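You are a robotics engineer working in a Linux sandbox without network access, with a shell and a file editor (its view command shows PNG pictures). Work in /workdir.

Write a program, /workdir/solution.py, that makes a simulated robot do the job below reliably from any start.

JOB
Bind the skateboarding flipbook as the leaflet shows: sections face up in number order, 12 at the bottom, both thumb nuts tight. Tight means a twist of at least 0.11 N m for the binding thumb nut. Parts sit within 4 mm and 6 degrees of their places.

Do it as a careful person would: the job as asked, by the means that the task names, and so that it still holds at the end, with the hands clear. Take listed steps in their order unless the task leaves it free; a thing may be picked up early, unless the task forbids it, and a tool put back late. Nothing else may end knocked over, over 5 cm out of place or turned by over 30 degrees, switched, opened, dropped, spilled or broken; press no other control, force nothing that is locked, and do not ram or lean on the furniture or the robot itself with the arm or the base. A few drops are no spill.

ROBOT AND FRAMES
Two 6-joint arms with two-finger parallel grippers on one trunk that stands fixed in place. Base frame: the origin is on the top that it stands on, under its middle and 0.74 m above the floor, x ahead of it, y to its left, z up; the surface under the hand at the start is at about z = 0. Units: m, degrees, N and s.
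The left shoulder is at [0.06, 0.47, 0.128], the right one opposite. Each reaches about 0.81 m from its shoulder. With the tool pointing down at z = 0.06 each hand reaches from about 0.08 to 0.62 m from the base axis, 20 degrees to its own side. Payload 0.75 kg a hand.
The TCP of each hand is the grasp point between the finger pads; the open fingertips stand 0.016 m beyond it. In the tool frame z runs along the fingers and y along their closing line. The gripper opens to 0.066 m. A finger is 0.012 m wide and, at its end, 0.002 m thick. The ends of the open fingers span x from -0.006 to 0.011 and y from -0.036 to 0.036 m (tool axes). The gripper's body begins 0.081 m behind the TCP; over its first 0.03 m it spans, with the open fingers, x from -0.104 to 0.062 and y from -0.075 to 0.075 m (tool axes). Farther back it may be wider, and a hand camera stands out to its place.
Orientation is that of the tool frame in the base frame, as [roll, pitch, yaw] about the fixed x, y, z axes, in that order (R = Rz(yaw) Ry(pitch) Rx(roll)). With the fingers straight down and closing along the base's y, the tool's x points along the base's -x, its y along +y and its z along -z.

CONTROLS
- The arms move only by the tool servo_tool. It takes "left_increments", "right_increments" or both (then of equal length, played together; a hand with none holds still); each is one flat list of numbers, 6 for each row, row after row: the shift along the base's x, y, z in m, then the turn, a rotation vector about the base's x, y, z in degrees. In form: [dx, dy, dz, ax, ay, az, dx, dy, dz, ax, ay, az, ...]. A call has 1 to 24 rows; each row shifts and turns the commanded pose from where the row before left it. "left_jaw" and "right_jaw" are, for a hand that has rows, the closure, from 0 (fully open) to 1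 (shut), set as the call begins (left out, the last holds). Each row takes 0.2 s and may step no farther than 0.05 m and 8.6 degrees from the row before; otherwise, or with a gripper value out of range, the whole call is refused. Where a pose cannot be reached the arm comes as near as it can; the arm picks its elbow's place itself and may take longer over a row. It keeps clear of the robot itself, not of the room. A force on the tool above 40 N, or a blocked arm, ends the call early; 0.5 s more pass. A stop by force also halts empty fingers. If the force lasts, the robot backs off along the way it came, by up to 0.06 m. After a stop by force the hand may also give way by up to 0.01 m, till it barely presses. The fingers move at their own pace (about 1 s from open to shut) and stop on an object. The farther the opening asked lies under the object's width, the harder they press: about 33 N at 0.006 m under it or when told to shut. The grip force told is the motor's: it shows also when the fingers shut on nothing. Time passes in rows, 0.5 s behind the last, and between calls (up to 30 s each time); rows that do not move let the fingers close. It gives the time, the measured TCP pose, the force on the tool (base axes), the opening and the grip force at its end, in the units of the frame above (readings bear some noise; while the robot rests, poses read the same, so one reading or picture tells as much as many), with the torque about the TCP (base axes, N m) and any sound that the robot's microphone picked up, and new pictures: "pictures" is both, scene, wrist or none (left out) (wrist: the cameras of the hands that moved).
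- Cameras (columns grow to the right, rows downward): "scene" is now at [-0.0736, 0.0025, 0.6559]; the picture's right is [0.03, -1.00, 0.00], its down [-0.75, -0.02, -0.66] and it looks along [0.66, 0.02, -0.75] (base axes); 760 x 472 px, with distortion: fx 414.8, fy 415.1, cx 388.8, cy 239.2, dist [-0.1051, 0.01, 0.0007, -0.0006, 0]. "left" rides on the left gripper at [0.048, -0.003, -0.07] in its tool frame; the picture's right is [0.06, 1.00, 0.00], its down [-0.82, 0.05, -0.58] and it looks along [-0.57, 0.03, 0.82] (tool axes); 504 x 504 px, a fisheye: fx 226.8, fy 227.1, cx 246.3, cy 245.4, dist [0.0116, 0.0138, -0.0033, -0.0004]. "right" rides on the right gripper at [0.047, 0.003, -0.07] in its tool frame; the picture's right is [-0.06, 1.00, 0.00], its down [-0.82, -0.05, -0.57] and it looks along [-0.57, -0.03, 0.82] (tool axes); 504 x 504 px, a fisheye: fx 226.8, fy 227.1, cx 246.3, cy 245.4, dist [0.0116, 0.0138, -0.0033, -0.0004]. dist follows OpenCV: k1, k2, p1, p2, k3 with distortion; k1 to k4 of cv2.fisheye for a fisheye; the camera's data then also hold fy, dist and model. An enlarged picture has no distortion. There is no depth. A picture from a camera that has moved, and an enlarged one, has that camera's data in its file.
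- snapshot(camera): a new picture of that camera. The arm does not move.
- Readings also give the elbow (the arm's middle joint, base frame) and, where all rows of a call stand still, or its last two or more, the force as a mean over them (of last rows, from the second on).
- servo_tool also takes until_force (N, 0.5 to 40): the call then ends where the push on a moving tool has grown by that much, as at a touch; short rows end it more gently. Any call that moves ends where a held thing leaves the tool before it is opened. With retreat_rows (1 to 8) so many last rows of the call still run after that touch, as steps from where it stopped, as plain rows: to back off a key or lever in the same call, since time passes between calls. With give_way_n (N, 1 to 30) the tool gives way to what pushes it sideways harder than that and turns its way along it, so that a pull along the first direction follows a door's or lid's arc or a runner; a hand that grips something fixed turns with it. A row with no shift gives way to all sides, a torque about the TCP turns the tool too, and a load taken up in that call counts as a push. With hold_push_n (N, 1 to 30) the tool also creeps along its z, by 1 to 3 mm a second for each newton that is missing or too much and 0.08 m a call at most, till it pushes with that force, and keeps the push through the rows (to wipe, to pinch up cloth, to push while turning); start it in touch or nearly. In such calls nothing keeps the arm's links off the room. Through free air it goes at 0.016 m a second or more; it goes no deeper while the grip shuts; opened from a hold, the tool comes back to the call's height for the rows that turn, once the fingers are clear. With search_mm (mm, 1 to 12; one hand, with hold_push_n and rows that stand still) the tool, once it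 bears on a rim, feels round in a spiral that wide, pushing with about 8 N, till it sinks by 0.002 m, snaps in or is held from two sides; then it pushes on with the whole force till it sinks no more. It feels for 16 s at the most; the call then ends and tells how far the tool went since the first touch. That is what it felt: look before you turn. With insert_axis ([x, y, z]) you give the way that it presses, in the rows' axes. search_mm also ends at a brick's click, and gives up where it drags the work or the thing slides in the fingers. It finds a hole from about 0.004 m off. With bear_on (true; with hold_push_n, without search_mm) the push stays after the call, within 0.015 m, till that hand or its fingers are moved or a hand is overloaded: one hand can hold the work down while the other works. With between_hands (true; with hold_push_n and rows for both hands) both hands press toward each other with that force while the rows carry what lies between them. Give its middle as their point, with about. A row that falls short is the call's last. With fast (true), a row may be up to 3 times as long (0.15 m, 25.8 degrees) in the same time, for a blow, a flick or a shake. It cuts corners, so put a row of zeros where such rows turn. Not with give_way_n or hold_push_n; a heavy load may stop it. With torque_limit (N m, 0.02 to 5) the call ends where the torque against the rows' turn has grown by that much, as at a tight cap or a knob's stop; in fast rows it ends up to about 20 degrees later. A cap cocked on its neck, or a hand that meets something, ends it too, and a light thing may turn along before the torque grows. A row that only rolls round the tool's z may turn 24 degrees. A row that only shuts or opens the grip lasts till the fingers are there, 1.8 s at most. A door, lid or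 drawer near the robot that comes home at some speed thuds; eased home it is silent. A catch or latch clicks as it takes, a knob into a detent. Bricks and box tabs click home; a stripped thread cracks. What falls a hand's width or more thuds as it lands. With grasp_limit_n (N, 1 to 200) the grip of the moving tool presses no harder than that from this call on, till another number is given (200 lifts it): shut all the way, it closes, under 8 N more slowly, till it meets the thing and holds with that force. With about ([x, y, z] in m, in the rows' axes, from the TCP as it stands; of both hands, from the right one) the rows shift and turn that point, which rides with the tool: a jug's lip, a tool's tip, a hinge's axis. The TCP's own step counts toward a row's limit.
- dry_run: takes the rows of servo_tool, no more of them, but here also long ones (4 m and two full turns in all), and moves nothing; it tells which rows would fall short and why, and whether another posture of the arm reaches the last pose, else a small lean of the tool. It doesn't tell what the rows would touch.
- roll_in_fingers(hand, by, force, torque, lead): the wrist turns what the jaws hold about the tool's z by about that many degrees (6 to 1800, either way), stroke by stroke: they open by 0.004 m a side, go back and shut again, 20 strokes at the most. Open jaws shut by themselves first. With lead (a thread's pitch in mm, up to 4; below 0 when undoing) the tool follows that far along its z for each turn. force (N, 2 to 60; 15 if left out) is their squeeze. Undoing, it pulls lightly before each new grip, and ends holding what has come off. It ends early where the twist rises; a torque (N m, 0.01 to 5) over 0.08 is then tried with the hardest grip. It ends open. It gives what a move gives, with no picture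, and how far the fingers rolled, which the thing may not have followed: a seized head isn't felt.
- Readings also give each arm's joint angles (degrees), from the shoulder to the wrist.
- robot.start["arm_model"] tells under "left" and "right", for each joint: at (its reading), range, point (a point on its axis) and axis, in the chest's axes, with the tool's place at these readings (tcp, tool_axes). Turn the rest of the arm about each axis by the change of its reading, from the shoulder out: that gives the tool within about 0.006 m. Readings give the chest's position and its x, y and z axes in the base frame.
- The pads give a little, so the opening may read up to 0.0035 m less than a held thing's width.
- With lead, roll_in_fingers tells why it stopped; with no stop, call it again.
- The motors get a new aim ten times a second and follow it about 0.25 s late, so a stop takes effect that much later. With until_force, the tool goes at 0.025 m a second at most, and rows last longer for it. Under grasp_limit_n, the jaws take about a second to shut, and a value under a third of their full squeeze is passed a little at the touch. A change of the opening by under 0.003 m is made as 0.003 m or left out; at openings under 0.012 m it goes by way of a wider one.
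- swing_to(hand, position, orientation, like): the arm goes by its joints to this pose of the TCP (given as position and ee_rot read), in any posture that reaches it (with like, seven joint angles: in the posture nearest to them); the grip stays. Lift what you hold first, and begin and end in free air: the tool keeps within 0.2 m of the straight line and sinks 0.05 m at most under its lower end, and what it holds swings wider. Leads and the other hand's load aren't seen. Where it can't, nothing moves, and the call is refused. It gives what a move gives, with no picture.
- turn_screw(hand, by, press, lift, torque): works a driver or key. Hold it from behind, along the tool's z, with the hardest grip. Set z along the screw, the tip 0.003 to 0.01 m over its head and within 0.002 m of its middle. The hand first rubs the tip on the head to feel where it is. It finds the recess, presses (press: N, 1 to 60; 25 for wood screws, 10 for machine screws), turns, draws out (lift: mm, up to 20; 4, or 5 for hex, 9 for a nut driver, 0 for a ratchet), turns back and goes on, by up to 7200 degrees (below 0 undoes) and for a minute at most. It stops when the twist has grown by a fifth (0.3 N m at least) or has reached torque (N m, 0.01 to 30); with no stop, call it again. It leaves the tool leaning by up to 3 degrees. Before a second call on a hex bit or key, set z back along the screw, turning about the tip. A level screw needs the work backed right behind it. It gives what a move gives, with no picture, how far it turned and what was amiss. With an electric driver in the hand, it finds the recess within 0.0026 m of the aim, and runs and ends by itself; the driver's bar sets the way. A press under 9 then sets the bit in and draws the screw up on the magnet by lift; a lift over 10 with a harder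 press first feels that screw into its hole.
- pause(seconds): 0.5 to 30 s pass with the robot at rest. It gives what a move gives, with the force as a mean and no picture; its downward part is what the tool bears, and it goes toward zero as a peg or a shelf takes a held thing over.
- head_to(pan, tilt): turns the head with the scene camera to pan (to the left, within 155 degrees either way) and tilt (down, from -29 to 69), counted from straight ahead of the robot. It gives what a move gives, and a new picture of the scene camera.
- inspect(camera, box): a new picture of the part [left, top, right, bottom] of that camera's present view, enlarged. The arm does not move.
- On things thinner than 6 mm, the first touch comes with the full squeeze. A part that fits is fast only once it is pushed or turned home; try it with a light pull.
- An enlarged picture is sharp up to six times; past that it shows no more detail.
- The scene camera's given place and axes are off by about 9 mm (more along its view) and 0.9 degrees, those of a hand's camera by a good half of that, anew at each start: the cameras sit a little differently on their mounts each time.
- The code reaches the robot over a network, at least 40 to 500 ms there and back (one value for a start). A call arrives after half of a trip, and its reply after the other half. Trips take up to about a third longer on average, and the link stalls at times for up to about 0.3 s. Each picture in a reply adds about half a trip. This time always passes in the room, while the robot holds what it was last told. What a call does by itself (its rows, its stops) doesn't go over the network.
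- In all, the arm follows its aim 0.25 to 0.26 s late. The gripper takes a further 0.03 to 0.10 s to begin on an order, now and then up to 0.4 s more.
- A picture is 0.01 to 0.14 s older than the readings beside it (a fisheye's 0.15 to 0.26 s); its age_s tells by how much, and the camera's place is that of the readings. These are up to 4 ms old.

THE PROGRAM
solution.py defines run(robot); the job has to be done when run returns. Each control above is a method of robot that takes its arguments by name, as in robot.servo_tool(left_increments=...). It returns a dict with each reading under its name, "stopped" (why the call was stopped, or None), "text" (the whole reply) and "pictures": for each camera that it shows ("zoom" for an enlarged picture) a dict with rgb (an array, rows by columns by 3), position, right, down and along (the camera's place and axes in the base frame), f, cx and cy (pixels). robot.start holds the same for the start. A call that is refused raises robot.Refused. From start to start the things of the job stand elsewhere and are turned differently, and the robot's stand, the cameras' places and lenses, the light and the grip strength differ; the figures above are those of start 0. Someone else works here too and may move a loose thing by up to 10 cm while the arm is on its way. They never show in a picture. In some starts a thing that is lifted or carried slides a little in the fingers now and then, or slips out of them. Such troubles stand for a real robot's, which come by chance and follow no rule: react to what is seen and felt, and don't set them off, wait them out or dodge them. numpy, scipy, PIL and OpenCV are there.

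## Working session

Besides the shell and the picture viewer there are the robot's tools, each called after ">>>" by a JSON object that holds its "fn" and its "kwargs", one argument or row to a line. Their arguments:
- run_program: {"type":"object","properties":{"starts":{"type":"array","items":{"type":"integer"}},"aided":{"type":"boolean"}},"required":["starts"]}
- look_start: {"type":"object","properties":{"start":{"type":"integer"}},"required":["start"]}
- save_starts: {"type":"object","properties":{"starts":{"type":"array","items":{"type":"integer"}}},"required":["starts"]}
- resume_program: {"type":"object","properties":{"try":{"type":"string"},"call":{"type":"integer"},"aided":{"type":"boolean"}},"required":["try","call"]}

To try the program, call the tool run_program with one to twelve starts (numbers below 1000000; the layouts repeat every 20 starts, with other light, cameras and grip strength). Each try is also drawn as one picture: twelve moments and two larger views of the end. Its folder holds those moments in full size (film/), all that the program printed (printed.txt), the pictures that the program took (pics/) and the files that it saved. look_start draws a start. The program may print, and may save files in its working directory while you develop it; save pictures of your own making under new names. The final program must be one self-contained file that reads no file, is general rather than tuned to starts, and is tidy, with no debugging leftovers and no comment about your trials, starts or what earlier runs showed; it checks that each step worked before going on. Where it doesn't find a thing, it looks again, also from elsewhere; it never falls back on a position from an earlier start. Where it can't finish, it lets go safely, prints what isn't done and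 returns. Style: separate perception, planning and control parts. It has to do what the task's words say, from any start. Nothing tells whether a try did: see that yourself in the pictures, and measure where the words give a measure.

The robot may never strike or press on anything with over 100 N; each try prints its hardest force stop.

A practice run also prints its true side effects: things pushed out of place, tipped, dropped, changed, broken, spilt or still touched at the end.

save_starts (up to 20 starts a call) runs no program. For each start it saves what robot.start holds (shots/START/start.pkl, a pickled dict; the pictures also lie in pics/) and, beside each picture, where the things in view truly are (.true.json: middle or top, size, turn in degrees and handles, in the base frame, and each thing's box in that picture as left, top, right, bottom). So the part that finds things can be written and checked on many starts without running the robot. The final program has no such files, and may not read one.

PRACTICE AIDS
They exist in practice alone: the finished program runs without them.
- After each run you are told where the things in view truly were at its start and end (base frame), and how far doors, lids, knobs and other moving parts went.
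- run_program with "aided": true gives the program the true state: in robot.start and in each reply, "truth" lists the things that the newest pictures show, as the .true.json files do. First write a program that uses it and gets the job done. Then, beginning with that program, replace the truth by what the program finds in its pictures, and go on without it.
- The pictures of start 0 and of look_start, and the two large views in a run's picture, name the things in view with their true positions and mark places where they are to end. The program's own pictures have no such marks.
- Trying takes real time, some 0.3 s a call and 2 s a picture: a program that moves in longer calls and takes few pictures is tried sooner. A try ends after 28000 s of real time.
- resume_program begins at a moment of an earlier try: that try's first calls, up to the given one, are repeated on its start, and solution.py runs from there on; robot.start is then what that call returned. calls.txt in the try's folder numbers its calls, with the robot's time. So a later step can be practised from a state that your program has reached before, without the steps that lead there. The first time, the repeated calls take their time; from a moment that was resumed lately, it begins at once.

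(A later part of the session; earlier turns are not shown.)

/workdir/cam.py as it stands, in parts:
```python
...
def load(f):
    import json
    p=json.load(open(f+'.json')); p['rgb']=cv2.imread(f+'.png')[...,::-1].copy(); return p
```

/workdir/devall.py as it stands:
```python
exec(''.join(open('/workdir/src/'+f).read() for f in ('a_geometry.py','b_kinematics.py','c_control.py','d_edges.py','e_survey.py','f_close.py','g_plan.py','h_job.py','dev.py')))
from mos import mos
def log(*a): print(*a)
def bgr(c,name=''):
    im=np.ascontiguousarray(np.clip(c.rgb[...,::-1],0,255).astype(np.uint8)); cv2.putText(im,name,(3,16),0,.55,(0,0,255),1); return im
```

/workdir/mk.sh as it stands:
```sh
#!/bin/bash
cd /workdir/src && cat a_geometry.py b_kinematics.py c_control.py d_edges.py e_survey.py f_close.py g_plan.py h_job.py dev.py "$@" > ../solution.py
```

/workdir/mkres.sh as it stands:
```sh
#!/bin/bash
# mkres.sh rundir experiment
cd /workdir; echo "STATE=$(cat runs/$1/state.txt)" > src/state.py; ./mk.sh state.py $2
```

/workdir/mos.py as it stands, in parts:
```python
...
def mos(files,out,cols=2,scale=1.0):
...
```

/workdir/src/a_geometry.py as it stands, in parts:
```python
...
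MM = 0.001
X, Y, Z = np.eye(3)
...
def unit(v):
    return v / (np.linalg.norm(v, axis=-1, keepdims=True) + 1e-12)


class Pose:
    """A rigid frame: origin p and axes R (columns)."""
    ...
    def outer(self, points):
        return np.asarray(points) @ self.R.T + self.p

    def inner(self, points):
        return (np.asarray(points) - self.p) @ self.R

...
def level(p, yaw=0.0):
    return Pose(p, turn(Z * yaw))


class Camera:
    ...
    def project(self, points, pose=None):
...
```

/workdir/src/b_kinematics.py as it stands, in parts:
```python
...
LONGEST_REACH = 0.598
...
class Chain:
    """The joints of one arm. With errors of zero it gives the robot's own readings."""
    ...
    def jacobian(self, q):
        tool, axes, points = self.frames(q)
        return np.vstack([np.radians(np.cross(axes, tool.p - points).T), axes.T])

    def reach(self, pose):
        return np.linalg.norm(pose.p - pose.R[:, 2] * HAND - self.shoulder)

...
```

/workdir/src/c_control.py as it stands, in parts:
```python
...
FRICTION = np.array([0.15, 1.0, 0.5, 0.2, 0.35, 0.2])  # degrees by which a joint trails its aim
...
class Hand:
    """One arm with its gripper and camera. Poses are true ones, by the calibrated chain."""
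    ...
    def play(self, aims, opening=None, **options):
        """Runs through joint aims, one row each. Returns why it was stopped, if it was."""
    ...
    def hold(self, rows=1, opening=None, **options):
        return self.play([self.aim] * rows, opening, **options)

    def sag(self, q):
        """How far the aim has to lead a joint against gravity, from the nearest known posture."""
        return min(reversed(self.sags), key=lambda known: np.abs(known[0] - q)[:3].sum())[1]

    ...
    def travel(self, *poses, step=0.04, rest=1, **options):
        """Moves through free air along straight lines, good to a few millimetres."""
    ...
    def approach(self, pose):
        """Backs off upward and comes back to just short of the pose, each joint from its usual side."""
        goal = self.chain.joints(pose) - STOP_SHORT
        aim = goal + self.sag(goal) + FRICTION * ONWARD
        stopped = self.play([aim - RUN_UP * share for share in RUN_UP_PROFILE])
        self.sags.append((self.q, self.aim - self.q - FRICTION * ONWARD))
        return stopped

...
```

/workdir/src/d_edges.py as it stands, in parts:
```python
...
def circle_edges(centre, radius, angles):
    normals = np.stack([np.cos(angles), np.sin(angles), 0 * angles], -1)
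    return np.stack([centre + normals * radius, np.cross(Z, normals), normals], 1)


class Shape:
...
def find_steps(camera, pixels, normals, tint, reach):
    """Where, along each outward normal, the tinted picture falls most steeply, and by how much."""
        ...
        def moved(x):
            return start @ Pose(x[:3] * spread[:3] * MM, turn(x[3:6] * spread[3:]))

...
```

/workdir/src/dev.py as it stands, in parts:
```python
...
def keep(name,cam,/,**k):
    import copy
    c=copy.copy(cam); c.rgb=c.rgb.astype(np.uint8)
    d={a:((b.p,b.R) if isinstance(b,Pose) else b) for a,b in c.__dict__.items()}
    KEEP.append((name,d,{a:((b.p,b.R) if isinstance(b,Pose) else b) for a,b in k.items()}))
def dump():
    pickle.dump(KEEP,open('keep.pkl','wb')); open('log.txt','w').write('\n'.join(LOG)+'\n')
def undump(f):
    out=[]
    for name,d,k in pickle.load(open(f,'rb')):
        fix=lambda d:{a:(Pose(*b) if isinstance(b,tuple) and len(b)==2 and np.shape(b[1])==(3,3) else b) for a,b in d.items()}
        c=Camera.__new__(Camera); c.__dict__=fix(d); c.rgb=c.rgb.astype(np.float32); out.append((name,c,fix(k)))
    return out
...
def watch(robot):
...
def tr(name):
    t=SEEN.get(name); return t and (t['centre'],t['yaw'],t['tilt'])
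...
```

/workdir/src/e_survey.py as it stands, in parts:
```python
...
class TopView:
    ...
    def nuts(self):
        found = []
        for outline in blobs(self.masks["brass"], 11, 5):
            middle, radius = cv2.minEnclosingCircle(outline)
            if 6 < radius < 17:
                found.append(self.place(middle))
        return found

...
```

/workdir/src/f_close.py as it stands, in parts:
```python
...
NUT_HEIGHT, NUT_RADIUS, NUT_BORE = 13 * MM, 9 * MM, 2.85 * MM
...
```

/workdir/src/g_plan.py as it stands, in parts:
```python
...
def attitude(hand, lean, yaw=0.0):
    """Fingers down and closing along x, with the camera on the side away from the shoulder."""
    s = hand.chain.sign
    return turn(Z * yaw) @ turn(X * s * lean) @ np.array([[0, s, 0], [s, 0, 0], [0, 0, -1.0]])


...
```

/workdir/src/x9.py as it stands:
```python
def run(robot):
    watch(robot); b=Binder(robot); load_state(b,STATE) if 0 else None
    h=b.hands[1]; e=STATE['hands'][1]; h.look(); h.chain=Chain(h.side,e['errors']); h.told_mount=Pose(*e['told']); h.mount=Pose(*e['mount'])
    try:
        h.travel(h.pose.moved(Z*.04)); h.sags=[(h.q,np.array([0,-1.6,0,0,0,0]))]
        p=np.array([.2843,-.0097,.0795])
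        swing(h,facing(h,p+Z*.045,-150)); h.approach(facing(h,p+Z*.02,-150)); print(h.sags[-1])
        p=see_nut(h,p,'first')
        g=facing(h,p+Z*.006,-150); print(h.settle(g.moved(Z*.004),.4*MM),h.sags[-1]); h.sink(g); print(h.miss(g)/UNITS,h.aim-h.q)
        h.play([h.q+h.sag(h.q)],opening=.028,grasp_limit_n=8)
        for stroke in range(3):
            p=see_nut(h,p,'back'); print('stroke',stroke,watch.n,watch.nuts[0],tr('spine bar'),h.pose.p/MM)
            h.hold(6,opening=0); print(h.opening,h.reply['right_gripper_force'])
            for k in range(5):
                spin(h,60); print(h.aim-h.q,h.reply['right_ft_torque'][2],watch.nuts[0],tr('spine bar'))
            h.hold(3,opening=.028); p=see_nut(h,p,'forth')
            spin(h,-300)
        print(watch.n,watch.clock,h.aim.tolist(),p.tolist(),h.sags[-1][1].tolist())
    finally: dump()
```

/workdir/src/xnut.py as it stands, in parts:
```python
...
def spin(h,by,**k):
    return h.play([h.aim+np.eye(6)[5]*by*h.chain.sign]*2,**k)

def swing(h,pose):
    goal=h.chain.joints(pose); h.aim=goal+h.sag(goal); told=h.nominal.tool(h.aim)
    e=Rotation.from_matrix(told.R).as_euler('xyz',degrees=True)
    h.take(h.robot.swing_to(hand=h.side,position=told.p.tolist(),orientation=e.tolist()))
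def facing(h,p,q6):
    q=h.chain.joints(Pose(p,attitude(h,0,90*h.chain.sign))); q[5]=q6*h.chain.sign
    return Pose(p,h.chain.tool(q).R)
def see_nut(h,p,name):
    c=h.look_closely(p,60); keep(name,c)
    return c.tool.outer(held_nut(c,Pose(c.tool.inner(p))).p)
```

```bash
cd /workdir; cat runs/019_start0/printed.txt | cut -c1-200 | head -24; cat runs/019_start0/calls.txt | tail -41 | head -24
```

```text
(array([  64.96,   34.44,   61.97,   -4.77,   82.68, -150.67]), array([-0.1 , -1.11, -0.94,  0.04,  0.64,  0.07]))
   nut 0.97 [-1.29 -5.18 30.77] [ 0.38 -5.22] world [284.09  -9.23  80.2 ]
True (array([  64.99,   35.43,   62.17,   -4.77,   81.95, -150.37]), array([-0.19, -1.22, -0.98,  0.08,  0.51, -0.16]))
[ 0.41  0.12  0.21  0.06 -0.09  0.05] [ 0.04 -0.49  0.31  0.16 -0.66  0.01]
   nut 0.97 [-1.47  0.    6.98] [ 0.36 -4.36] world [284.05  -9.49  80.52]
stroke 0 10 ([0.291, -0.007, 0.073], -157.0, 0) ([0.31, -0.008, 0.059], -90.0, 0) [284.62  -8.83  87.59]
0.017 8.5
[ 0.02 -1.31 -0.45  0.05  0.01  0.46] 0.07 ([0.292, -0.007, 0.073], 142.0, 0) ([0.31, -0.008, 0.059], -90.0, 0)
[-0.04 -1.21 -0.71 -0.06  0.09  0.27] 0.07 ([0.292, -0.007, 0.072], 80.0, 1) ([0.31, -0.008, 0.059], -90.0, 1)
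[-0.14 -1.24 -0.62  0.06 -0.03  0.02] 0.05 ([0.292, -0.007, 0.073], 19.0, 0) ([0.311, -0.008, 0.059], -90.0, 0)
[-0.14 -1.21 -0.69 -0.05  0.22 -0.  ] 0.03 ([0.292, -0.007, 0.072], -41.0, 0) ([0.311, -0.008, 0.059], -91.0, 0)
[-0.14 -1.25 -0.64 -0.03  0.17 -0.04] 0.01 ([0.291, -0.008, 0.072], -101.0, 0) ([0.31, -0.009, 0.059], -90.0, 0)
   nut 0.98 [-2.4   0.1   9.51] [-0.05 -3.42] world [284.18 -11.09  77.88]
   nut 0.86 [-1.55 -0.9   8.98] [ 0.32 -4.38] world [284.23 -10.91  79.04]
stroke 1 20 ([0.291, -0.008, 0.072], -102.0, 0) ([0.31, -0.009, 0.059], -90.0, 0) [285.   -10.    88.22]
0.0175 4.8
[   0.18   -1.18   -0.31   -0.45   -0.21 -265.48] 0.03 ([0.292, -0.008, 0.072], -102.0, 1) ([0.311, -0.008, 0.059], -91.0, 1)
[   0.19   -1.18   -0.28   -0.45   -0.23 -205.46] 0.01 ([0.293, -0.008, 0.072], -102.0, 1) ([0.311, -0.008, 0.059], -91.0, 1)
[   0.33   -1.21   -0.2    -0.75   -0.31 -145.47] 0.02 ([0.293, -0.008, 0.073], -102.0, 1) ([0.312, -0.008, 0.06], -91.0, 1)
[  0.49  -1.18  -0.26  -1.07  -0.21 -85.47] 0.0 ([0.293, -0.008, 0.073], -102.0, 1) ([0.312, -0.008, 0.06], -91.0, 1)
[  0.64  -1.21  -0.17  -1.37  -0.29 -25.47] 0.02 ([0.293, -0.008, 0.073], -102.0, 1) ([0.312, -0.008, 0.06], -91.0, 1)
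   nut 0.86 [-1.41 -4.59 11.32] [-0.08 -4.6 ] world [284.47 -10.36  79.1 ]
   nut 0.84 [-1.57 -4.82 11.55] [-0.   -4.68] world [284.49 -10.39  78.96]
stroke 2 30 ([0.292, -0.008, 0.072], -102.0, 0) ([0.311, -0.008, 0.059], -91.0, 0) [289.64 -11.13  90.52]
530 736.3 s inspect
531 737.4 s servo_tool
532 738.9 s servo_tool
533 743.6 s swing_to
534 745.4 s servo_tool
535 745.5 s inspect
536 747.4 s servo_tool
537 749.0 s servo_tool
538 750.2 s servo_tool
539 751.5 s servo_tool
540 752.3 s servo_tool
541 752.4 s inspect
542 755.5 s servo_tool
543 757.9 s servo_tool
544 760.3 s servo_tool
545 762.7 s servo_tool
546 765.1 s servo_tool
547 767.5 s servo_tool
548 769.0 s servo_tool
549 769.1 s inspect
550 770.6 s servo_tool
551 770.7 s inspect
552 773.3 s servo_tool
553 774.1 s servo_tool
```

```bash
cd /workdir; cat > n3.py <<'E'
exec(open('devall.py').read())
K=[k for k in undump('runs/017_start0/keep.pkl') if k[0]=='lying']
for name,c,k in K:
    pose=level([*k['p'].p[:2],.022]); eye=pose.inner(c.pose.p); toward=np.arctan2(eye[1],eye[0])
    arc=lambda a,b,n: toward+np.radians(np.linspace(a,b,n))
    s=c.f[0]*MM/np.linalg.norm(eye)
    def E(x): return np.vstack([circle_edges(0*Z,x[2]*MM,arc(95,265,24)),circle_edges(0*Z,x[3]*MM,arc(0,345,24)),circle_edges(-Z*x[4]*MM,NUT_RADIUS,arc(-45,45,10))])
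    x=np.array([0,0,8.25,2.75,11])
    for it in range(3):
        e=E(x); P=pose.moved([x[0]*MM,x[1]*MM,0]); px=c.project(P.outer(e[:,0])); t=unit(c.project(P.outer(e[:,0]+e[:,1]*.0002))-px); n=t[:,::-1]*[1,-1]
        off,h=find_steps(c,px,n,None,.7*s); f=px+n*off[:,None]
        r=least_squares(lambda x:((c.project(pose.moved([x[0]*MM,x[1]*MM,0]).outer(E(x)[:,0]))-f)*n).sum(1),x,loss='cauchy',f_scale=.6); x=r.x
    print(x,round(s,1),np.median(np.abs(r.fun)).round(2),eye/MM)
E
python3 n3.py
```

```text
[-0.01  0.    8.5   2.86 10.38] 7.7 0.13 [  0.1   43.91 102.94]
[-0.   -0.02  8.45  2.86 10.14] 9.2 0.16 [ 1.94 45.08 84.28]
[ 0.01  0.    8.32  2.87 10.33] 9.9 0.11 [-40.77  24.41  77.07]
[ 0.01  0.02  8.33  2.87 10.18] 10.0 0.11 [-42.34 -22.44  76.77]
[ 0.03 -0.01  8.32  2.87 10.48] 10.0 0.12 [-40.44  22.87  76.39]
[ 0.01 -0.04  8.4   2.87 10.44] 9.5 0.15 [-0.16 44.89 81.56]
[-0.08 -0.09  8.39  2.88 10.59] 9.4 0.15 [27.26 35.78 81.44]
[ 0.02 -0.01  8.4   2.88 10.62] 9.8 0.14 [-16.15  41.9   78.52]
[-0.48 -0.48  8.36  2.87 10.11] 10.3 0.16 [ 2.31 45.81 74.38]
```

```bash
cd /workdir; python3 - <<'E'
s=open('src/xnut.py').read()
s=s.replace('8.25*MM','8.38*MM').replace('2.75*MM','2.87*MM').replace('12.1*MM','10.4*MM')
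s=s.replace("return h.play([h.aim+np.eye(6)[5]*by*h.chain.sign]*2,**k)","n=int(abs(by)/8.3)+1\n    return h.play([h.aim+np.eye(6)[5]*by*h.chain.sign*min(i/n,1) for i in range(1,n+2)],**k)")
open('src/xnut.py','w').write(s)
s=open('src/x9.py').read()
a=s.index("        for stroke in range(3)"); b=s.index("        print(watch.n,watch.clock")
s=s[:a]+'''        for stroke in range(10):
            p=see_nut(h,p,'back'); print('stroke',stroke,watch.n,watch.nuts[0],tr('spine bar'),h.pose.p/MM)
            h.hold(6,opening=0); T=[h.reply['right_gripper_force']]; Y=[]; L=[]
            for k in range(5):
                spin(h,60); T.append(h.reply['right_ft_torque'][2]); Y.append(watch.nuts[0][1]); L.append(round(float((h.aim-h.q)[5]),2))
            print(T,Y,L,tr('spine bar'))
            h.hold(3,opening=.028); p=see_nut(h,p,'forth')
            spin(h,-300)
            if Y[-1]==Y[-2]: break
'''+s[b:]
open('src/x9.py','w').write(s)
E
./mkres.sh 013_start0 "xnut.py x9.py"
```

```text
(no output)
```

>>> {"fn": "resume_program", "kwargs": {
  "try": "017_start0",
  "call": 530,
  "aided": true
}}

```text
start 0: the program ran to its end; ended at 997 s after 119 calls; force stops 0; side effects: flip front is still touched; flip nut is still touched; picture: runs/020_start0/film.png
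truly, at the start (base frame, m): card section one middle [0.385, -0.22, 0.018], turned -90.0 degrees; card section two middle [0.275, 0.12, 0.018], turned -90.0 degrees; card section three middle [0.495, -0.355, 0.018], turned -90.0 degrees; card section four middle [0.385, 0.255, 0.018], turned -90.0 degrees; card section five middle [0.495, 0.255, 0.018], turned -90.0 degrees; card section six middle [0.275, -0.355, 0.018], turned -90.0 degrees; card section seven middle [0.275, 0.255, 0.018], turned -90.0 degrees; card section eight middle [0.495, -0.22, 0.018], turned -90.0 degrees; card section nine middle [0.385, 0.12, 0.018], turned -90.0 degrees; card section ten middle [0.495, 0.12, 0.018], turned -90.0 degrees; card section eleven middle [0.275, -0.22, 0.018], turned -90.0 degrees; card section twelve middle [0.385, -0.355, 0.018], turned -90.0 degrees; front cover middle [0.495, -0.05, 0.018], turned -90.0 degrees; spine bar middle [0.41, 0.005, 0.019], turned -90.0 degrees; binding thumb nut middle [0.419, -0.07, 0.016], turned -164.0 degrees; binding thumb nut middle [0.344, -0.142, 0.016], turned -50.0 degrees
truly, at the end (base frame, m): card section one middle [0.318, -0.029, 0.078], turned -87.0 degrees; card section two middle [0.319, -0.03, 0.076], turned -87.0 degrees; card section three middle [0.319, -0.031, 0.074], turned -87.0 degrees; card section four middle [0.32, -0.032, 0.072], turned -87.0 degrees; card section five middle [0.32, -0.034, 0.069], turned -87.0 degrees; card section six middle [0.321, -0.035, 0.067], turned -87.0 degrees; card section seven middle [0.32, -0.036, 0.065], turned -88.0 degrees; card section eight middle [0.321, -0.037, 0.062], turned -88.0 degrees; card section nine middle [0.321, -0.038, 0.06], turned -88.0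 degrees; card section ten middle [0.322, -0.039, 0.058], turned -88.0 degrees; card section eleven middle [0.322, -0.041, 0.056], turned -88.0 degrees; card section twelve middle [0.323, -0.042, 0.053], turned -88.0 degrees; front cover middle [0.318, -0.028, 0.08], turned -87.0 degrees; spine bar middle [0.316, 0.01, 0.063], turned -87.0 degrees; binding thumb nut middle [0.297, 0.013, 0.068], turned -85.0 degrees; binding thumb nut middle [0.344, -0.142, 0.016], turned -50.0 degrees
11, -0.008, 0.059], -89.0, 1)
   nut 0.95 [-2.58 -0.23 11.45] [0.23 0.33] world [284.62 -10.53  76.84]
   nut 0.98 [-2.7   0.5  10.74] [ 0.6  -0.49] world [284.28 -10.01  76.69]
stroke 5 75 ([0.292, -0.008, 0.07], 79.0, 0) ([0.311, -0.008, 0.059], -89.0, 0) [285.13  -8.3   87.79]
[8.6, 0.08, 0.07, 0.05, 0.04, 0.07] [15.0, -46.0, -107.0, -167.0, 131.0] [0.92, 0.77, 1.22, 1.46, 1.02] ([0.311, -0.008, 0.061], -89.0, 2)
   nut 0.95 [-2.85  0.78 10.84] [ 0.94 -0.41] world [285.71 -10.19  77.8 ]
   nut 0.97 [-1.25  1.2   7.43] [ 0.61 -2.75] world [285.47  -9.49  78.56]
stroke 6 86 ([0.293, -0.007, 0.071], 131.0, 2) ([0.311, -0.007, 0.061], -89.0, 2) [285.33  -8.    85.98]
[8.2, 0.03, 0.05, 0.02, 0.02, 0.0] [82.0, 33.0, -27.0, -85.0, -146.0] [0.76, 1.24, 0.99, 1.51, 1.43] ([0.312, -0.008, 0.062], -90.0, 3)
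   nut 0.95 [-3.33  0.43 10.39] [1.01 0.09] world [286.77 -10.28  77.93]
   nut 0.95 [-0.57  2.33  6.49] [ 0.81 -3.35] world [286.67  -9.87  78.18]
stroke 7 97 ([0.294, -0.008, 0.071], -146.0, 3) ([0.312, -0.008, 0.061], -90.0, 3) [284.72  -7.91  84.77]
MOVED 100 1 spine bar [0.312, -0.007, 0.061] [0.312, -0.008, 0.065] -91.0 2
[6.4, 0.04, 0.01, 0.04, 0.06, 0.07] [155.0, 97.0, 37.0, -17.0, -56.0] [1.29, 1.45, 1.49, 1.61, 1.86] ([0.311, -0.008, 0.064], -92.0, 0)
   nut 0.91 [-1.17  0.19  8.8 ] [0.16 0.3 ] world [285.71  -9.11  79.11]
   nut 0.97 [-0.95  0.56  6.64] [ 0.36 -0.26] world [285.76  -8.68  78.92]
stroke 8 108 ([0.293, -0.006, 0.072], -56.0, 0) ([0.311, -0.008, 0.064], -92.0, 0) [285.23  -7.99  85.9 ]
STOPPED 112 stopped in row 9 (right hand): the held thing left the tool; the commanded pose is now the measured one
MOVED 112 14 section 1 [0.309, -0.049, 0.06] [0.286, -0.044, 0.063] -129.0 9
[8.5, 0.07, 0.09, -0.04, 0.03, 0.05] [-84.0, -92.0, -128.0, -128.0, -128.0] [1.62, 1.78, -0.07, 0.63, 0.78] ([0.313, -0.012, 0.063], -129.0, 9)
MOVED 115 14 section 1 [0.286, -0.044, 0.063] [0.297, -0.043, 0.072] -129.0 21
   nut 0.16 [ 1.28  5.25 10.84] [0.15 6.54] world [285.79  -5.04  76.69]
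MOVED 117 14 section 1 [0.297, -0.043, 0.072] [0.309, -0.041, 0.071] -110.0 21
MOVED 118 14 section 1 [0.309, -0.041, 0.071] [0.318, -0.029, 0.078] -87.0 29
118 996.8 [64.98028821211729, 35.28779297140319, 61.66866133407429, -4.504205556919195, 81.35665605026414, -155.02314420080052] [0.28579375945775165, -0.005038749934815234, 0.07669161587610232] [0.06223742888885511, -1.0159328124183062, -1.0023194458086806, -0.004397858923850084, 0.6022832300867321, -0.04638884438302854]
```

```bash
cd /workdir; cat runs/020_start0/printed.txt | cut -c1-200 | head -28
```

```text
(array([  64.94,   34.85,   61.54,   -4.66,   83.09, -150.63]), array([-0.08, -1.52, -0.51, -0.07,  0.23,  0.03]))
   nut 0.97 [-1.36 -5.09 29.63] [ 0.29 -0.9 ] world [283.87  -9.36  79.82]
False (array([  64.87,   34.96,   62.59,   -4.7 ,   81.49, -150.58]), array([ 0.06, -1.02, -1.  , -0.  ,  0.6 , -0.05]))
[-0.2  -0.71  1.05 -0.09  0.16  0.21] [ 0.11 -0.47 -0.53  0.29  0.28  0.03]
   nut 0.97 [-2.2   2.02  7.46] [ 0.27 -0.6 ] world [284.2  -10.26  79.79]
stroke 0 20 ([0.292, -0.008, 0.073], -157.0, 0) ([0.31, -0.009, 0.059], -90.0, 0) [284.04  -7.86  87.38]
[7.0, 0.05, 0.07, 0.04, 0.06, 0.04] [143.0, 81.0, 20.0, -43.0, -104.0] [0.44, 0.57, 0.71, 0.38, 0.74] ([0.311, -0.008, 0.06], -91.0, 1)
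   nut 0.91 [-2.71 -0.51  9.1 ] [0.24 0.58] world [284.51 -10.22  79.  ]
   nut 0.98 [-2.72  2.1   8.69] [ 0.37 -0.75] world [284.32  -9.67  78.94]
stroke 1 31 ([0.292, -0.007, 0.072], -104.0, 0) ([0.311, -0.008, 0.059], -91.0, 0) [284.86  -6.78  87.85]
STOPPED 34 stopped in row 9 (right hand): the held thing left the tool; the commanded pose is now the measured one
MOVED 34 14 section 1 [0.31, -0.048, 0.056] [0.311, -0.041, 0.065] -89.0 14
MOVED 35 10 section 1 [0.311, -0.041, 0.065] [0.312, -0.038, 0.068] -89.0 18
MOVED 37 13 section 1 [0.312, -0.038, 0.068] [0.312, -0.035, 0.071] -89.0 21
[7.7, 0.05, 0.02, 0.04, 0.05, 0.07] [-162.0, 168.0, 172.0, -160.0, -155.0] [0.39, -0.07, 0.59, 0.55, 0.34] ([0.312, 0.006, 0.061], -90.0, 21)
MOVED 38 14 section 1 [0.312, -0.035, 0.071] [0.311, -0.05, 0.054] -89.0 0
   nut 0.93 [-2.53 -0.43 12.32] [0.31 0.19] world [284.01 -11.1   78.34]
   nut 0.97 [-3.47  0.58 11.64] [ 0.34 -0.57] world [283.77 -10.56  79.02]
stroke 2 42 ([0.291, -0.008, 0.072], -117.0, 0) ([0.31, -0.008, 0.059], -88.0, 0) [285.45  -8.53  90.85]
[8.4, 0.08, 0.06, 0.02, 0.02, 0.04] [-176.0, 125.0, 64.0, 4.0, -56.0] [0.64, 0.64, 0.79, 0.51, 0.85] ([0.311, -0.008, 0.059], -89.0, 0)
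   nut 0.95 [-3.    0.04 11.65] [ 0.35 -0.2 ] world [284.83 -10.63  77.73]
   nut 0.97 [-2.36  0.91 11.56] [ 0.44 -0.46] world [284.77 -10.08  78.32]
stroke 3 53 ([0.292, -0.008, 0.071], -56.0, 0) ([0.311, -0.008, 0.059], -89.0, 0) [285.24  -8.51  89.98]
[8.7, 0.05, 0.05, 0.05, 0.08, 0.04] [-115.0, -175.0, 125.0, 65.0, 6.0] [0.44, 0.74, 0.83, 0.8, 0.79] ([0.311, -0.007, 0.059], -89.0, 0)
   nut 0.9 [-2.56 -0.09 11.31] [ 0.19 -0.29] world [284.54 -10.06  77.25]
   nut 0.97 [-2.24  0.4  10.66] [ 0.36 -0.84] world [284.64  -9.44  77.5 ]
stroke 4 64 ([0.292, -0.007, 0.071], 6.0, 0) ([0.311, -0.007, 0.059], -89.0, 0) [285.24  -8.38  88.22]
[7.7, 0.06, 0.07, 0.03, 0.04, 0.03] [-43.0, -101.0, -162.0, 139.0, 79.0] [0.82, 0.96, 0.69, 0.91, 1.3] ([0.311, -0.008, 0.059], -89.0, 1)
```

```bash
cd /workdir; cat > n4.py <<'E'
exec(open('devall.py').read())
K=undump('runs/020_start0/keep.pkl')
mos([bgr(c,'%s %d'%(n,(i-1)//2)) for i,(n,c,k) in enumerate(K) if i in (1,2,9,10,11,12,13,14,15,16,17,18)],'pics/a.png',4,.6)
E
python3 n4.py; ls runs/020_start0/film; cat shots/0/pics/000_scene.true.json | python3 -c "
import json,sys
d=json.load(sys.stdin); print(type(d), d.keys() if isinstance(d,dict) else len(d))
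for t in (d if isinstance(d,list) else d['things'])[-5:]: print(t)"
```

```text
00_736s.png
01_775s.png
02_775s.png
03_818s.png
04_818s.png
05_866s.png
06_866s.png
07_917s.png
08_917s.png
09_968s.png
10_968s.png
11_997s.png
<class 'dict'> dict_keys(['time_s', 'things'])
{'name': 'card section twelve', 'centre': [0.385, -0.355, 0.018], 'size': [0.104, 0.056, 0.003], 'yaw': -90.0, 'tilt': 0, 'foot_top_z': [0.017, 0.02], 'box': [559, 265, 622, 292]}
{'name': 'front cover', 'centre': [0.495, -0.05, 0.018], 'size': [0.104, 0.056, 0.002], 'yaw': -90.0, 'tilt': 0, 'foot_top_z': [0.017, 0.019], 'box': [399, 221, 453, 243]}
{'name': 'spine bar', 'centre': [0.41, 0.005, 0.019], 'size': [0.018, 0.056, 0.004], 'yaw': -90.0, 'tilt': 0, 'foot_top_z': [0.017, 0.021], 'box': [393, 253, 402, 277]}
{'name': 'binding thumb nut', 'centre': [0.419, -0.07, 0.016], 'size': [0.018, 0.018, 0.013], 'yaw': -164.0, 'tilt': 0, 'foot_top_z': [0.009, 0.022], 'box': [433, 257, 442, 268]}
{'name': 'binding thumb nut', 'centre': [0.344, -0.142, 0.016], 'size': [0.018, 0.018, 0.013], 'yaw': -50.0, 'tilt': 0, 'foot_top_z': [0.009, 0.022], 'box': [474, 291, 485, 302]}
```

View /workdir/pics/a.png

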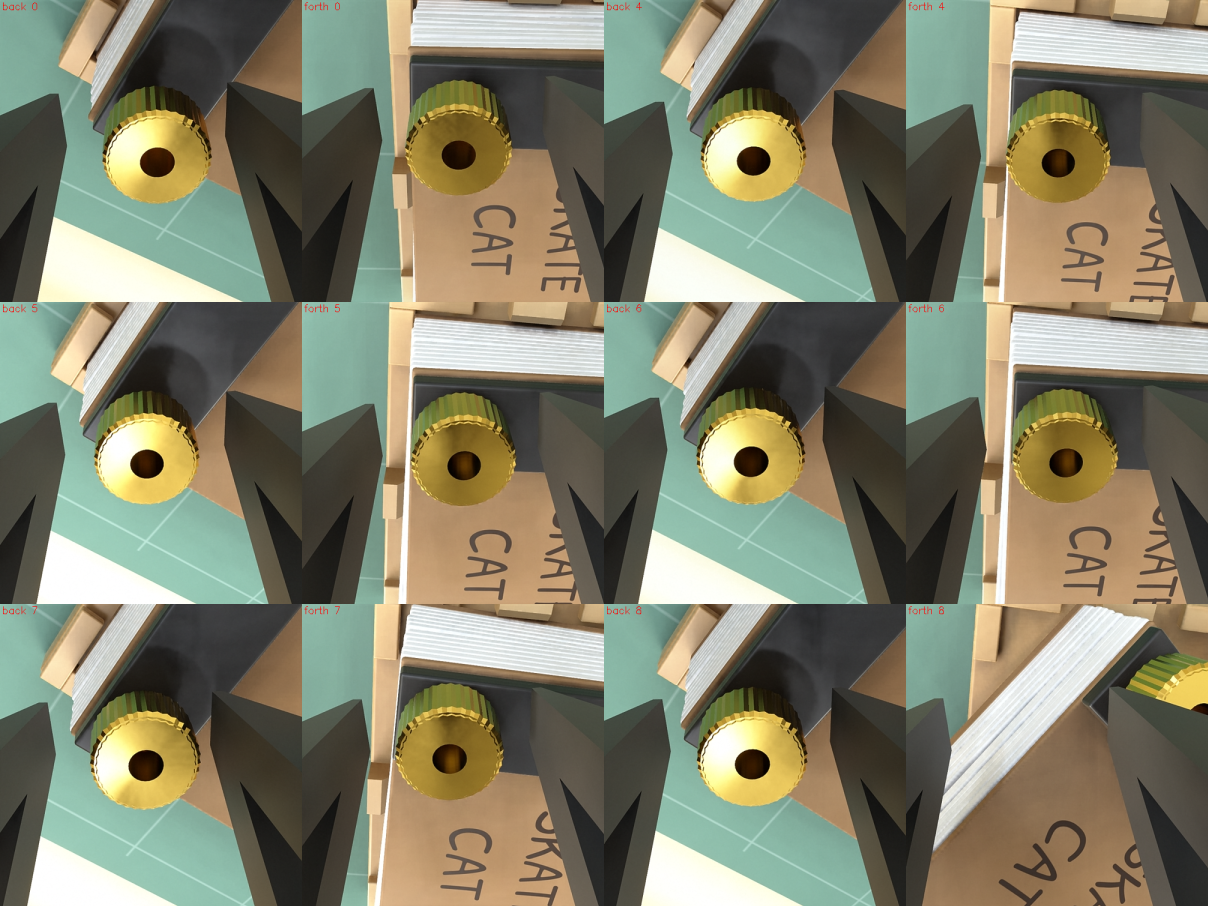

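```bash
cd /workdir; cat > n5.py <<'E'
exec(open('devall.py').read())
import json
K=undump('runs/013_start0/keep.pkl')
print([k[0] for k in K[:8]])
mos([bgr(c,n) for n,c,k in K if n in('look',)][:1]+[bgr(c,n) for n,c,k in K if n=='done'][:1],'pics/a.png',2,1.2)
class H: pass
for s in range(20):
    T=json.load(open(f'shots/{s}/pics/000_scene.true.json'))['things']
    bar=[t for t in T if t['name']=='spine bar']; nuts=[t['centre'] for t in T if 'nut' in t['name']]
    if not bar: print(s,'no bar',nuts); continue
    P=np.array(bar[0]['centre'])-[.1,.013,0]; row=[]
    for side in('left','right'):
        h=H(); h.chain=Chain(side); R=attitude(h,0,90*h.chain.sign)
        row+=[round(min((LONGEST_REACH-h.chain.reach(Pose([P[0]+d,P[1],z],R)))/MM for d in(-.0185,.0185) for z in (.085,.11)))]
        row+=[[round((LONGEST_REACH-h.chain.reach(Pose([*n[:2],.03],R)))/MM) for n in nuts]]
    print(s,P[:2]*1000,bar[0]['yaw'],row,[np.round((np.array(n)-P)[:2]*1000).tolist() for n in nuts])
E
python3 n5.py
```

```text
['lifted', 'look', 'look', 'done', 'lifted', 'look', 'look', 'done']
0 [310.  -8.] -90.0 [20, [-58, -84], 34, [51, 152]] [[109.0, -62.0], [34.0, -134.0]]
1 [310.  -8.] -90.0 [20, [-17, -91], 34, [49, 132]] [[77.0, -33.0], [60.0, -129.0]]
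2 [310.  42.] -90.0 [61, [35, 7], -8, [7, 43]] [[68.0, -25.0], [62.0, -64.0]]
3 [310.  -8.] -90.0 [20, [-41, -35], 34, [46, 88]] [[100.0, -47.0], [56.0, -67.0]]
4 [310.  -8.] -90.0 [20, [-62, -85], 34, [54, 138]] [[109.0, -66.0], [49.0, -128.0]]
5 [310.  -8.] -90.0 [20, [-43, -75], 34, [57, 100]] [[91.0, -55.0], [77.0, -101.0]]
6 [310.  -8.] -90.0 [20, [0, -107], 34, [46, 181]] [[65.0, -20.0], [23.0, -164.0]]
7 [210.  42.] -90.0 [103, [80, 5], 29, [46, 85]] [[84.0, -23.0], [122.0, -89.0]]
8 [260.  42.] -90.0 [84, [-18, -8], 12, [93, 146]] [[85.0, -108.0], [17.0, -129.0]]
9 [310.  -8.] -90.0 [20, [-10, -141], 34, [43, 95]] [[76.0, -25.0], [129.0, -148.0]]
10 [310.  -8.] -90.0 [20, [-31, -179], 34, [70, 123]] [[69.0, -54.0], [128.0, -193.0]]
11 [310.  -8.] -90.0 [20, [-69, -49], 34, [35, 98]] [[131.0, -60.0], [58.0, -82.0]]
12 [260.  -8.] -90.0 [42, [-17, -52], 55, [119, 177]] [[57.0, -71.0], [27.0, -122.0]]
13 [310.  -8.] -90.0 [20, [-31, -90], 34, [53, 146]] [[85.0, -45.0], [45.0, -135.0]]
14 [210.  42.] -90.0 [103, [73, 34], 29, [53, 99]] [[84.0, -31.0], [76.0, -79.0]]
15 [260. -58.] -90.0 [-2, [-59, -86], 97, [115, 150]] [[100.0, -47.0], [88.0, -84.0]]
16 [260.  92.] -90.0 [125, [168, 15], -32, [-54, 10]] [[40.0, 36.0], [134.0, -89.0]]
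17 [310.  92.] -90.0 [100, [39, -4], -51, [-60, -13]] [[121.0, -28.0], [120.0, -86.0]]
18 [310. -58.] -90.0 [-22, [-106, -127], 74, [95, 165]] [[105.0, -71.0], [55.0, -122.0]]
19 [260.  42.] -90.0 [84, [10, -8], 12, [26, 86]] [[124.0, -52.0], [84.0, -98.0]]
```

View /workdir/pics/a.png

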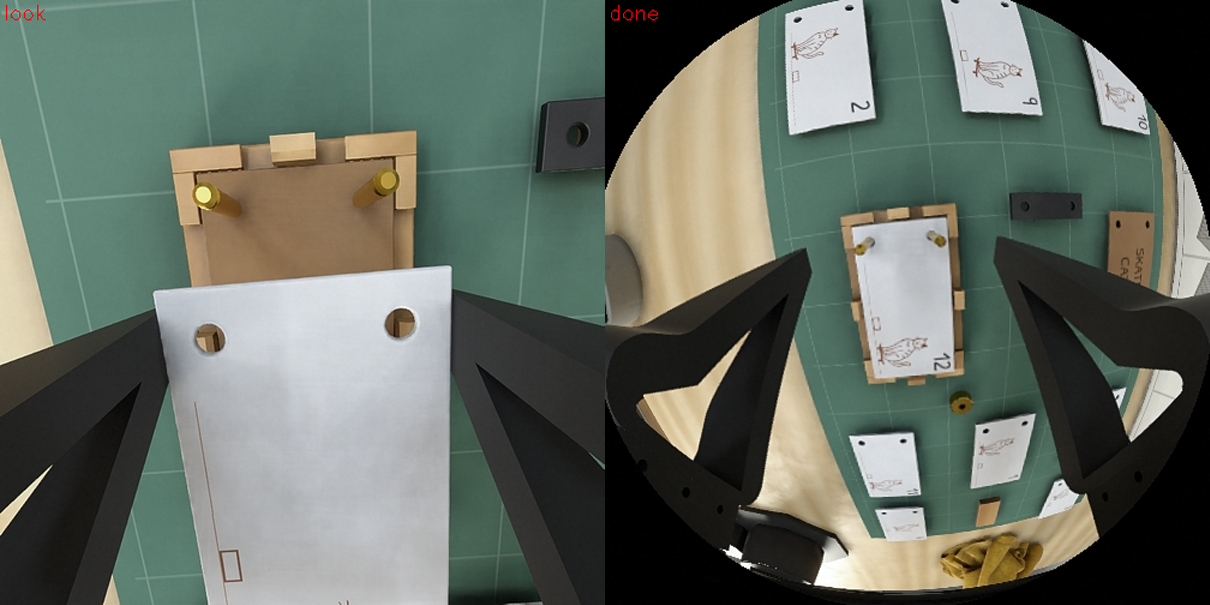

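```bash
cd /workdir; cat > src/x10.py <<'E'
def run(robot):
    h=Hand(robot,'right'); h.travel(h.pose.moved(Z*.04)); h.sags=[(h.q,np.array([0,-1.3,-.7,0,0.3,0]))]
    p=np.array([.2843,-.0097,.14]); swing(h,facing(h,p,0)); h.approach(facing(h,p,0)); print(h.sags[-1])
    rng=np.random.default_rng(0); D=[]
    for k in range(40):
        h.play([h.q+h.sag(h.q)+FRICTION*rng.uniform(-1.3,1.3,6)]*6)
        r=h.reply
        if k==0: print([l for l in r['text'].split('\n') if l.startswith('right')],[k for k in r])
        D.append((h.q,h.aim,r.get('right_mean force',r['right_contact_force']),r['right_ft_torque'],r['clock']))
    pickle.dump(D,open('k.pkl','wb'))
E
./mkres.sh 013_start0 "xnut.py x10.py"
cat > n6.py <<'E'
exec(open('devall.py').read())
import sys
D=pickle.load(open(sys.argv[1],'rb')); ch=Chain('right')
tau=[];lag=[]
for q,a,F,T,t in D:
    J=ch.jacobian(q); J[:3]/=np.pi/180
    tau.append(J.T@np.r_[F,T]); lag.append(a-q)
tau=np.array(tau);lag=np.array(lag)
for i in range(6):
    k,b=np.polyfit(lag[:,i],tau[:,i],1); print(i+1,'Nm/deg %.3f  Nm/rad %.0f zero at %.2f  resid %.3f'%(k,k*57.3,-b/k,np.std(tau[:,i]-k*lag[:,i]-b)))
Q=np.array([d[0] for d in D]); dq=np.diff(Q,axis=0)
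for i in range(6):
    o=np.argsort(lag[1:,i]); print(i+1,np.c_[lag[1:,i][o],dq[:,i][o]][::3].T)
E
```

```text
(no output)
```

>>> {"fn": "resume_program", "kwargs": {
  "try": "017_start0",
  "call": 530
}}

```text
start 0: the program ran to its end; ended at 815 s after 43 calls; force stops 0; side effects: none; picture: runs/021_start0/film.png
truly, at the start (base frame, m): card section one middle [0.385, -0.22, 0.018], turned -90.0 degrees; card section two middle [0.275, 0.12, 0.018], turned -90.0 degrees; card section three middle [0.495, -0.355, 0.018], turned -90.0 degrees; card section four middle [0.385, 0.255, 0.018], turned -90.0 degrees; card section five middle [0.495, 0.255, 0.018], turned -90.0 degrees; card section six middle [0.275, -0.355, 0.018], turned -90.0 degrees; card section seven middle [0.275, 0.255, 0.018], turned -90.0 degrees; card section eight middle [0.495, -0.22, 0.018], turned -90.0 degrees; card section nine middle [0.385, 0.12, 0.018], turned -90.0 degrees; card section ten middle [0.495, 0.12, 0.018], turned -90.0 degrees; card section eleven middle [0.275, -0.22, 0.018], turned -90.0 degrees; card section twelve middle [0.385, -0.355, 0.018], turned -90.0 degrees; front cover middle [0.495, -0.05, 0.018], turned -90.0 degrees; spine bar middle [0.41, 0.005, 0.019], turned -90.0 degrees; binding thumb nut middle [0.419, -0.07, 0.016], turned -164.0 degrees; binding thumb nut middle [0.344, -0.142, 0.016], turned -50.0 degrees
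truly, at the end (base frame, m): card section one middle [0.31, -0.049, 0.054], turned -89.0 degrees; card section two middle [0.311, -0.049, 0.051], turned -89.0 degrees; card section three middle [0.31, -0.049, 0.049], turned -89.0 degrees; card section four middle [0.31, -0.049, 0.046], turned -89.0 degrees; card section five middle [0.309, -0.049, 0.044], turned -89.0 degrees; card section six middle [0.309, -0.049, 0.041], turned -91.0 degrees; card section seven middle [0.31, -0.049, 0.039], turned -90.0 degrees; card section eight middle [0.309, -0.049, 0.036], turned -90.0 degrees; card section nine middle [0.31, -0.049, 0.034], turned -89.0 degrees; card section ten middle [0.31, -0.049, 0.031], turned -89.0 degrees; card section eleven middle [0.31, -0.049, 0.029], turned -90.0 degrees; card section twelve middle [0.31, -0.049, 0.026], turned -90.0 degrees; front cover middle [0.31, -0.049, 0.056], turned -90.0 degrees; spine bar middle [0.31, -0.008, 0.059], turned -90.0 degrees; binding thumb nut middle [0.291, -0.007, 0.073], turned -157.0 degrees; binding thumb nut middle [0.344, -0.142, 0.016], turned -50.0 degrees
(array([63.71, 31.33, 58.74, -0.39, 89.13, -0.39]), array([-0.03, -0.83, -1.34, -0.01,  0.78, -0.21]))
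['right_position: [0.2877, -0.0133, 0.1585]', 'right_ee_rot: [-179.5, 0.9, -115.9]', 'right_contact_force: [-2.6, -3.6, -3.3]', 'right_mean force: [-2.16, -4.62, -3.65]', 'right_ft_torque: [0.19, -0.09, -0.03]', 'right_grip_width: 0.028', 'right_gripper_force: 0.1', 'right_joint angles: [63.7, 31.4, 0.0, 57.6, -0.5, 90.2, -0.5]', 'right_elbow: [0.1519, -0.2839, 0.353]', "right joints allow a turn about the tool's z of: [170.0, -170.0]"] ['stopped', 'text', 'clock', 'left_position', 'left_ee_rot', 'left_contact_force', 'left_mean force', 'left_ft_torque', 'left_grip_width', 'left_gripper_force', 'left_joint angles', 'left_elbow', 'right_position', 'right_ee_rot', 'right_contact_force', 'right_mean force', 'right_ft_torque', 'right_grip_width', 'right_gripper_force', 'right_joint angles', 'right_elbow', "right joints allow a turn about the tool's z of", 'chest position', 'chest axes', 'head pan, tilt', 'pictures']
```

```bash
cd /workdir; python3 n6.py runs/021_start0/k.pkl
```

```text
1 Nm/deg -0.998  Nm/rad -57 zero at -0.01  resid 0.099
2 Nm/deg -0.276  Nm/rad -16 zero at 1.11  resid 0.836
3 Nm/deg -0.488  Nm/rad -28 zero at 1.12  resid 1.502
4 Nm/deg -0.111  Nm/rad -6 zero at 0.01  resid 0.061
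5 Nm/deg -1.278  Nm/rad -73 zero at 0.60  resid 1.082
6 Nm/deg -0.022  Nm/rad -1 zero at 0.16  resid 0.026
1 [[-0.15 -0.13 -0.08 -0.06 -0.04 -0.03 -0.02  0.02  0.04  0.06  0.08  0.12  0.15]
 [-0.04 -0.04 -0.02 -0.01 -0.07  0.03  0.03  0.02  0.1   0.09 -0.01 -0.    0.03]]
2 [[-2.3  -2.14 -1.74 -1.69 -1.48 -1.25 -1.1  -1.05 -0.94 -0.39 -0.25 -0.2  -0.08]
 [-0.07  0.13  0.1   0.07  0.11 -0.01  0.   -0.08  0.    0.33  0.57 -0.03  0.12]]
3 [[-1.23 -1.07 -0.97 -0.89 -0.85 -0.81 -0.76 -0.66 -0.54 -0.46 -0.35 -0.2  -0.15]
 [ 0.61 -0.09  0.87 -0.05 -0.64 -0.53 -0.75  0.59 -0.3  -0.81  0.13 -0.15 -1.1 ]]
4 [[-0.23 -0.15 -0.07 -0.05 -0.02  0.    0.02  0.04  0.06  0.09  0.1   0.16  0.22]
 [-0.    0.31 -0.01  0.31 -0.   -0.01 -0.   -0.21  0.11  0.09  0.01 -0.02 -0.  ]]
5 [[-0.26 -0.08  0.01  0.1   0.14  0.17  0.22  0.24  0.29  0.3   0.4   0.49  0.62]
 [ 0.39  1.19  0.07  0.15  0.48  0.21  0.68  0.6   0.14  0.46  0.09  0.1   0.51]]
6 [[-0.43 -0.25 -0.21 -0.16 -0.13 -0.09 -0.07 -0.05 -0.01  0.01  0.05  0.13  0.16]
 [-0.01 -0.05  0.02  0.03 -0.04 -0.22  0.    0.15  0.04 -0.    0.08  0.09  0.01]]
```

```bash
cd /workdir; cat >> n6.py <<'E'
for i,(q,a,F,T,t) in enumerate(D[:26]): print(q[[1,2,4]],'lag',lag[i][[1,2,4]],'dq',(q-D[max(i-1,0)][0])[[1,2,4]],'tau',tau[i][[1,2,4]],F)
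E
python3 n6.py runs/021_start0/k.pkl | tail -26
```

```text
[31.42 57.53 90.15] lag [-1.53 -0.73  0.05] dq [0. 0. 0.] tau [1.5  1.89 0.82] [-2.16, -4.62, -3.65]
[31.39 56.97 91.04] lag [-0.2  -0.73  0.17] dq [-0.03 -0.56  0.89] tau [1.15 2.93 2.01] [-5.0, -9.87, -3.41]
[31.38 56.49 92.23] lag [-2.04 -0.56 -0.08] dq [-0.01 -0.48  1.19] tau [1.57 1.5  0.43] [-1.38, -2.73, -3.68]
[31.43 55.24 92.92] lag [-1.08 -0.71  0.24] dq [ 0.05 -1.25  0.7 ] tau [1.47 2.22 1.18] [-3.38, -6.05, -3.89]
[31.34 55.36 92.99] lag [-1.05 -0.82  0.89] dq [-0.08  0.12  0.06] tau [-0.25 -0.72 -0.68] [1.25, 1.94, 0.25]
[31.48 54.32 93.49] lag [-1.25 -0.77  0.29] dq [ 0.13 -1.04  0.51] tau [1.38 2.07 1.11] [-2.7, -5.87, -3.68]
[31.8  53.99 94.1 ] lag [-0.15 -0.45  0.24] dq [ 0.33 -0.33  0.6 ] tau [-0.68  0.1   0.6 ] [-0.83, -1.91, 1.52]
[31.74 53.35 94.4 ] lag [-1.19 -0.85  0.23] dq [-0.06 -0.64  0.3 ] tau [1.33 2.06 1.19] [-2.8, -5.84, -3.46]
[31.86 53.23 94.9 ] lag [-0.08 -0.85  0.62] dq [ 0.12 -0.12  0.51] tau [-0.48 -0.06  0.13] [-1.06, -1.09, 0.49]
[31.77 52.73 95.29] lag [-1.66 -0.9   0.15] dq [-0.09 -0.5   0.39] tau [1.56 1.56 0.55] [-1.76, -2.96, -3.71]
[31.84 51.49 95.95] lag [-1.69 -0.64 -0.07] dq [ 0.07 -1.24  0.66] tau [1.61 1.78 0.72] [-2.44, -3.93, -4.1]
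[32.41 50.74 96.63] lag [-0.25 -0.76  0.22] dq [ 0.57 -0.75  0.68] tau [1.21 3.   2.19] [-5.36, -10.78, -4.17]
[32.98 50.21 97.39] lag [-0.22 -0.81  0.13] dq [ 0.57 -0.53  0.76] tau [1.24 3.12 2.35] [-5.77, -11.15, -4.09]
[32.98 49.99 97.91] lag [-0.94 -0.79  0.29] dq [ 0.   -0.22  0.51] tau [1.54 2.53 1.55] [-3.48, -8.02, -4.36]
[33.04 49.79 98.04] lag [-0.28 -0.87  0.29] dq [ 0.06 -0.2   0.14] tau [0.7  1.9  1.55] [-3.39, -6.69, -2.1]
[33.47 48.96 98.75] lag [-0.05 -1.14  0.51] dq [ 0.43 -0.83  0.71] tau [1.33 3.05 2.22] [-5.22, -11.12, -4.42]
[33.9  48.67 99.21] lag [-0.04 -0.54  0.3 ] dq [ 0.43 -0.3   0.46] tau [-1.11 -0.68  0.  ] [-0.12, 0.47, 2.34]
[34.   48.62 99.36] lag [-0.29 -0.96  0.1 ] dq [ 0.09 -0.04  0.15] tau [0.28 1.04 1.01] [-1.65, -3.85, -0.64]
[34.01 48.6  99.66] lag [-0.71 -0.53  0.2 ] dq [ 0.02 -0.02  0.3 ] tau [0.84 1.76 1.2 ] [-3.42, -6.27, -2.83]
[34.   48.79 99.79] lag [-1.25 -0.33  0.48] dq [-0.01  0.19  0.13] tau [-0.82 -1.72 -1.36] [2.61, 5.61, 2.0]
[33.93 48.89 99.85] lag [-1.41 -0.2   0.01] dq [-0.07  0.1   0.07] tau [ 0.27  0.16 -0.1 ] [-0.28, -0.37, -0.93]
[ 34.06  48.55 100.06] lag [-2.14 -0.85  0.17] dq [ 0.13 -0.34  0.21] tau [ 1.32  0.37 -0.47] [1.27, 1.44, -2.56]
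[ 33.94  48.67 100.16] lag [-1.02 -1.09  0.49] dq [-0.12  0.12  0.1 ] tau [0.99 1.23 0.55] [-1.73, -3.48, -2.77]
[ 34.03  48.4  100.64] lag [-1.74 -0.36  0.14] dq [ 0.1  -0.27  0.48] tau [1.23 1.   0.18] [-0.68, -1.89, -3.03]
[ 33.93  48.16 100.59] lag [-0.13 -1.05  0.28] dq [-0.1  -0.24 -0.05] tau [1.01 2.43 1.98] [-4.17, -8.48, -2.85]
[ 34.01  47.06 100.81] lag [-1.73 -0.15 -0.13] dq [ 0.08 -1.1   0.23] tau [1.46 2.01 1.12] [-3.3, -5.79, -4.07]
```

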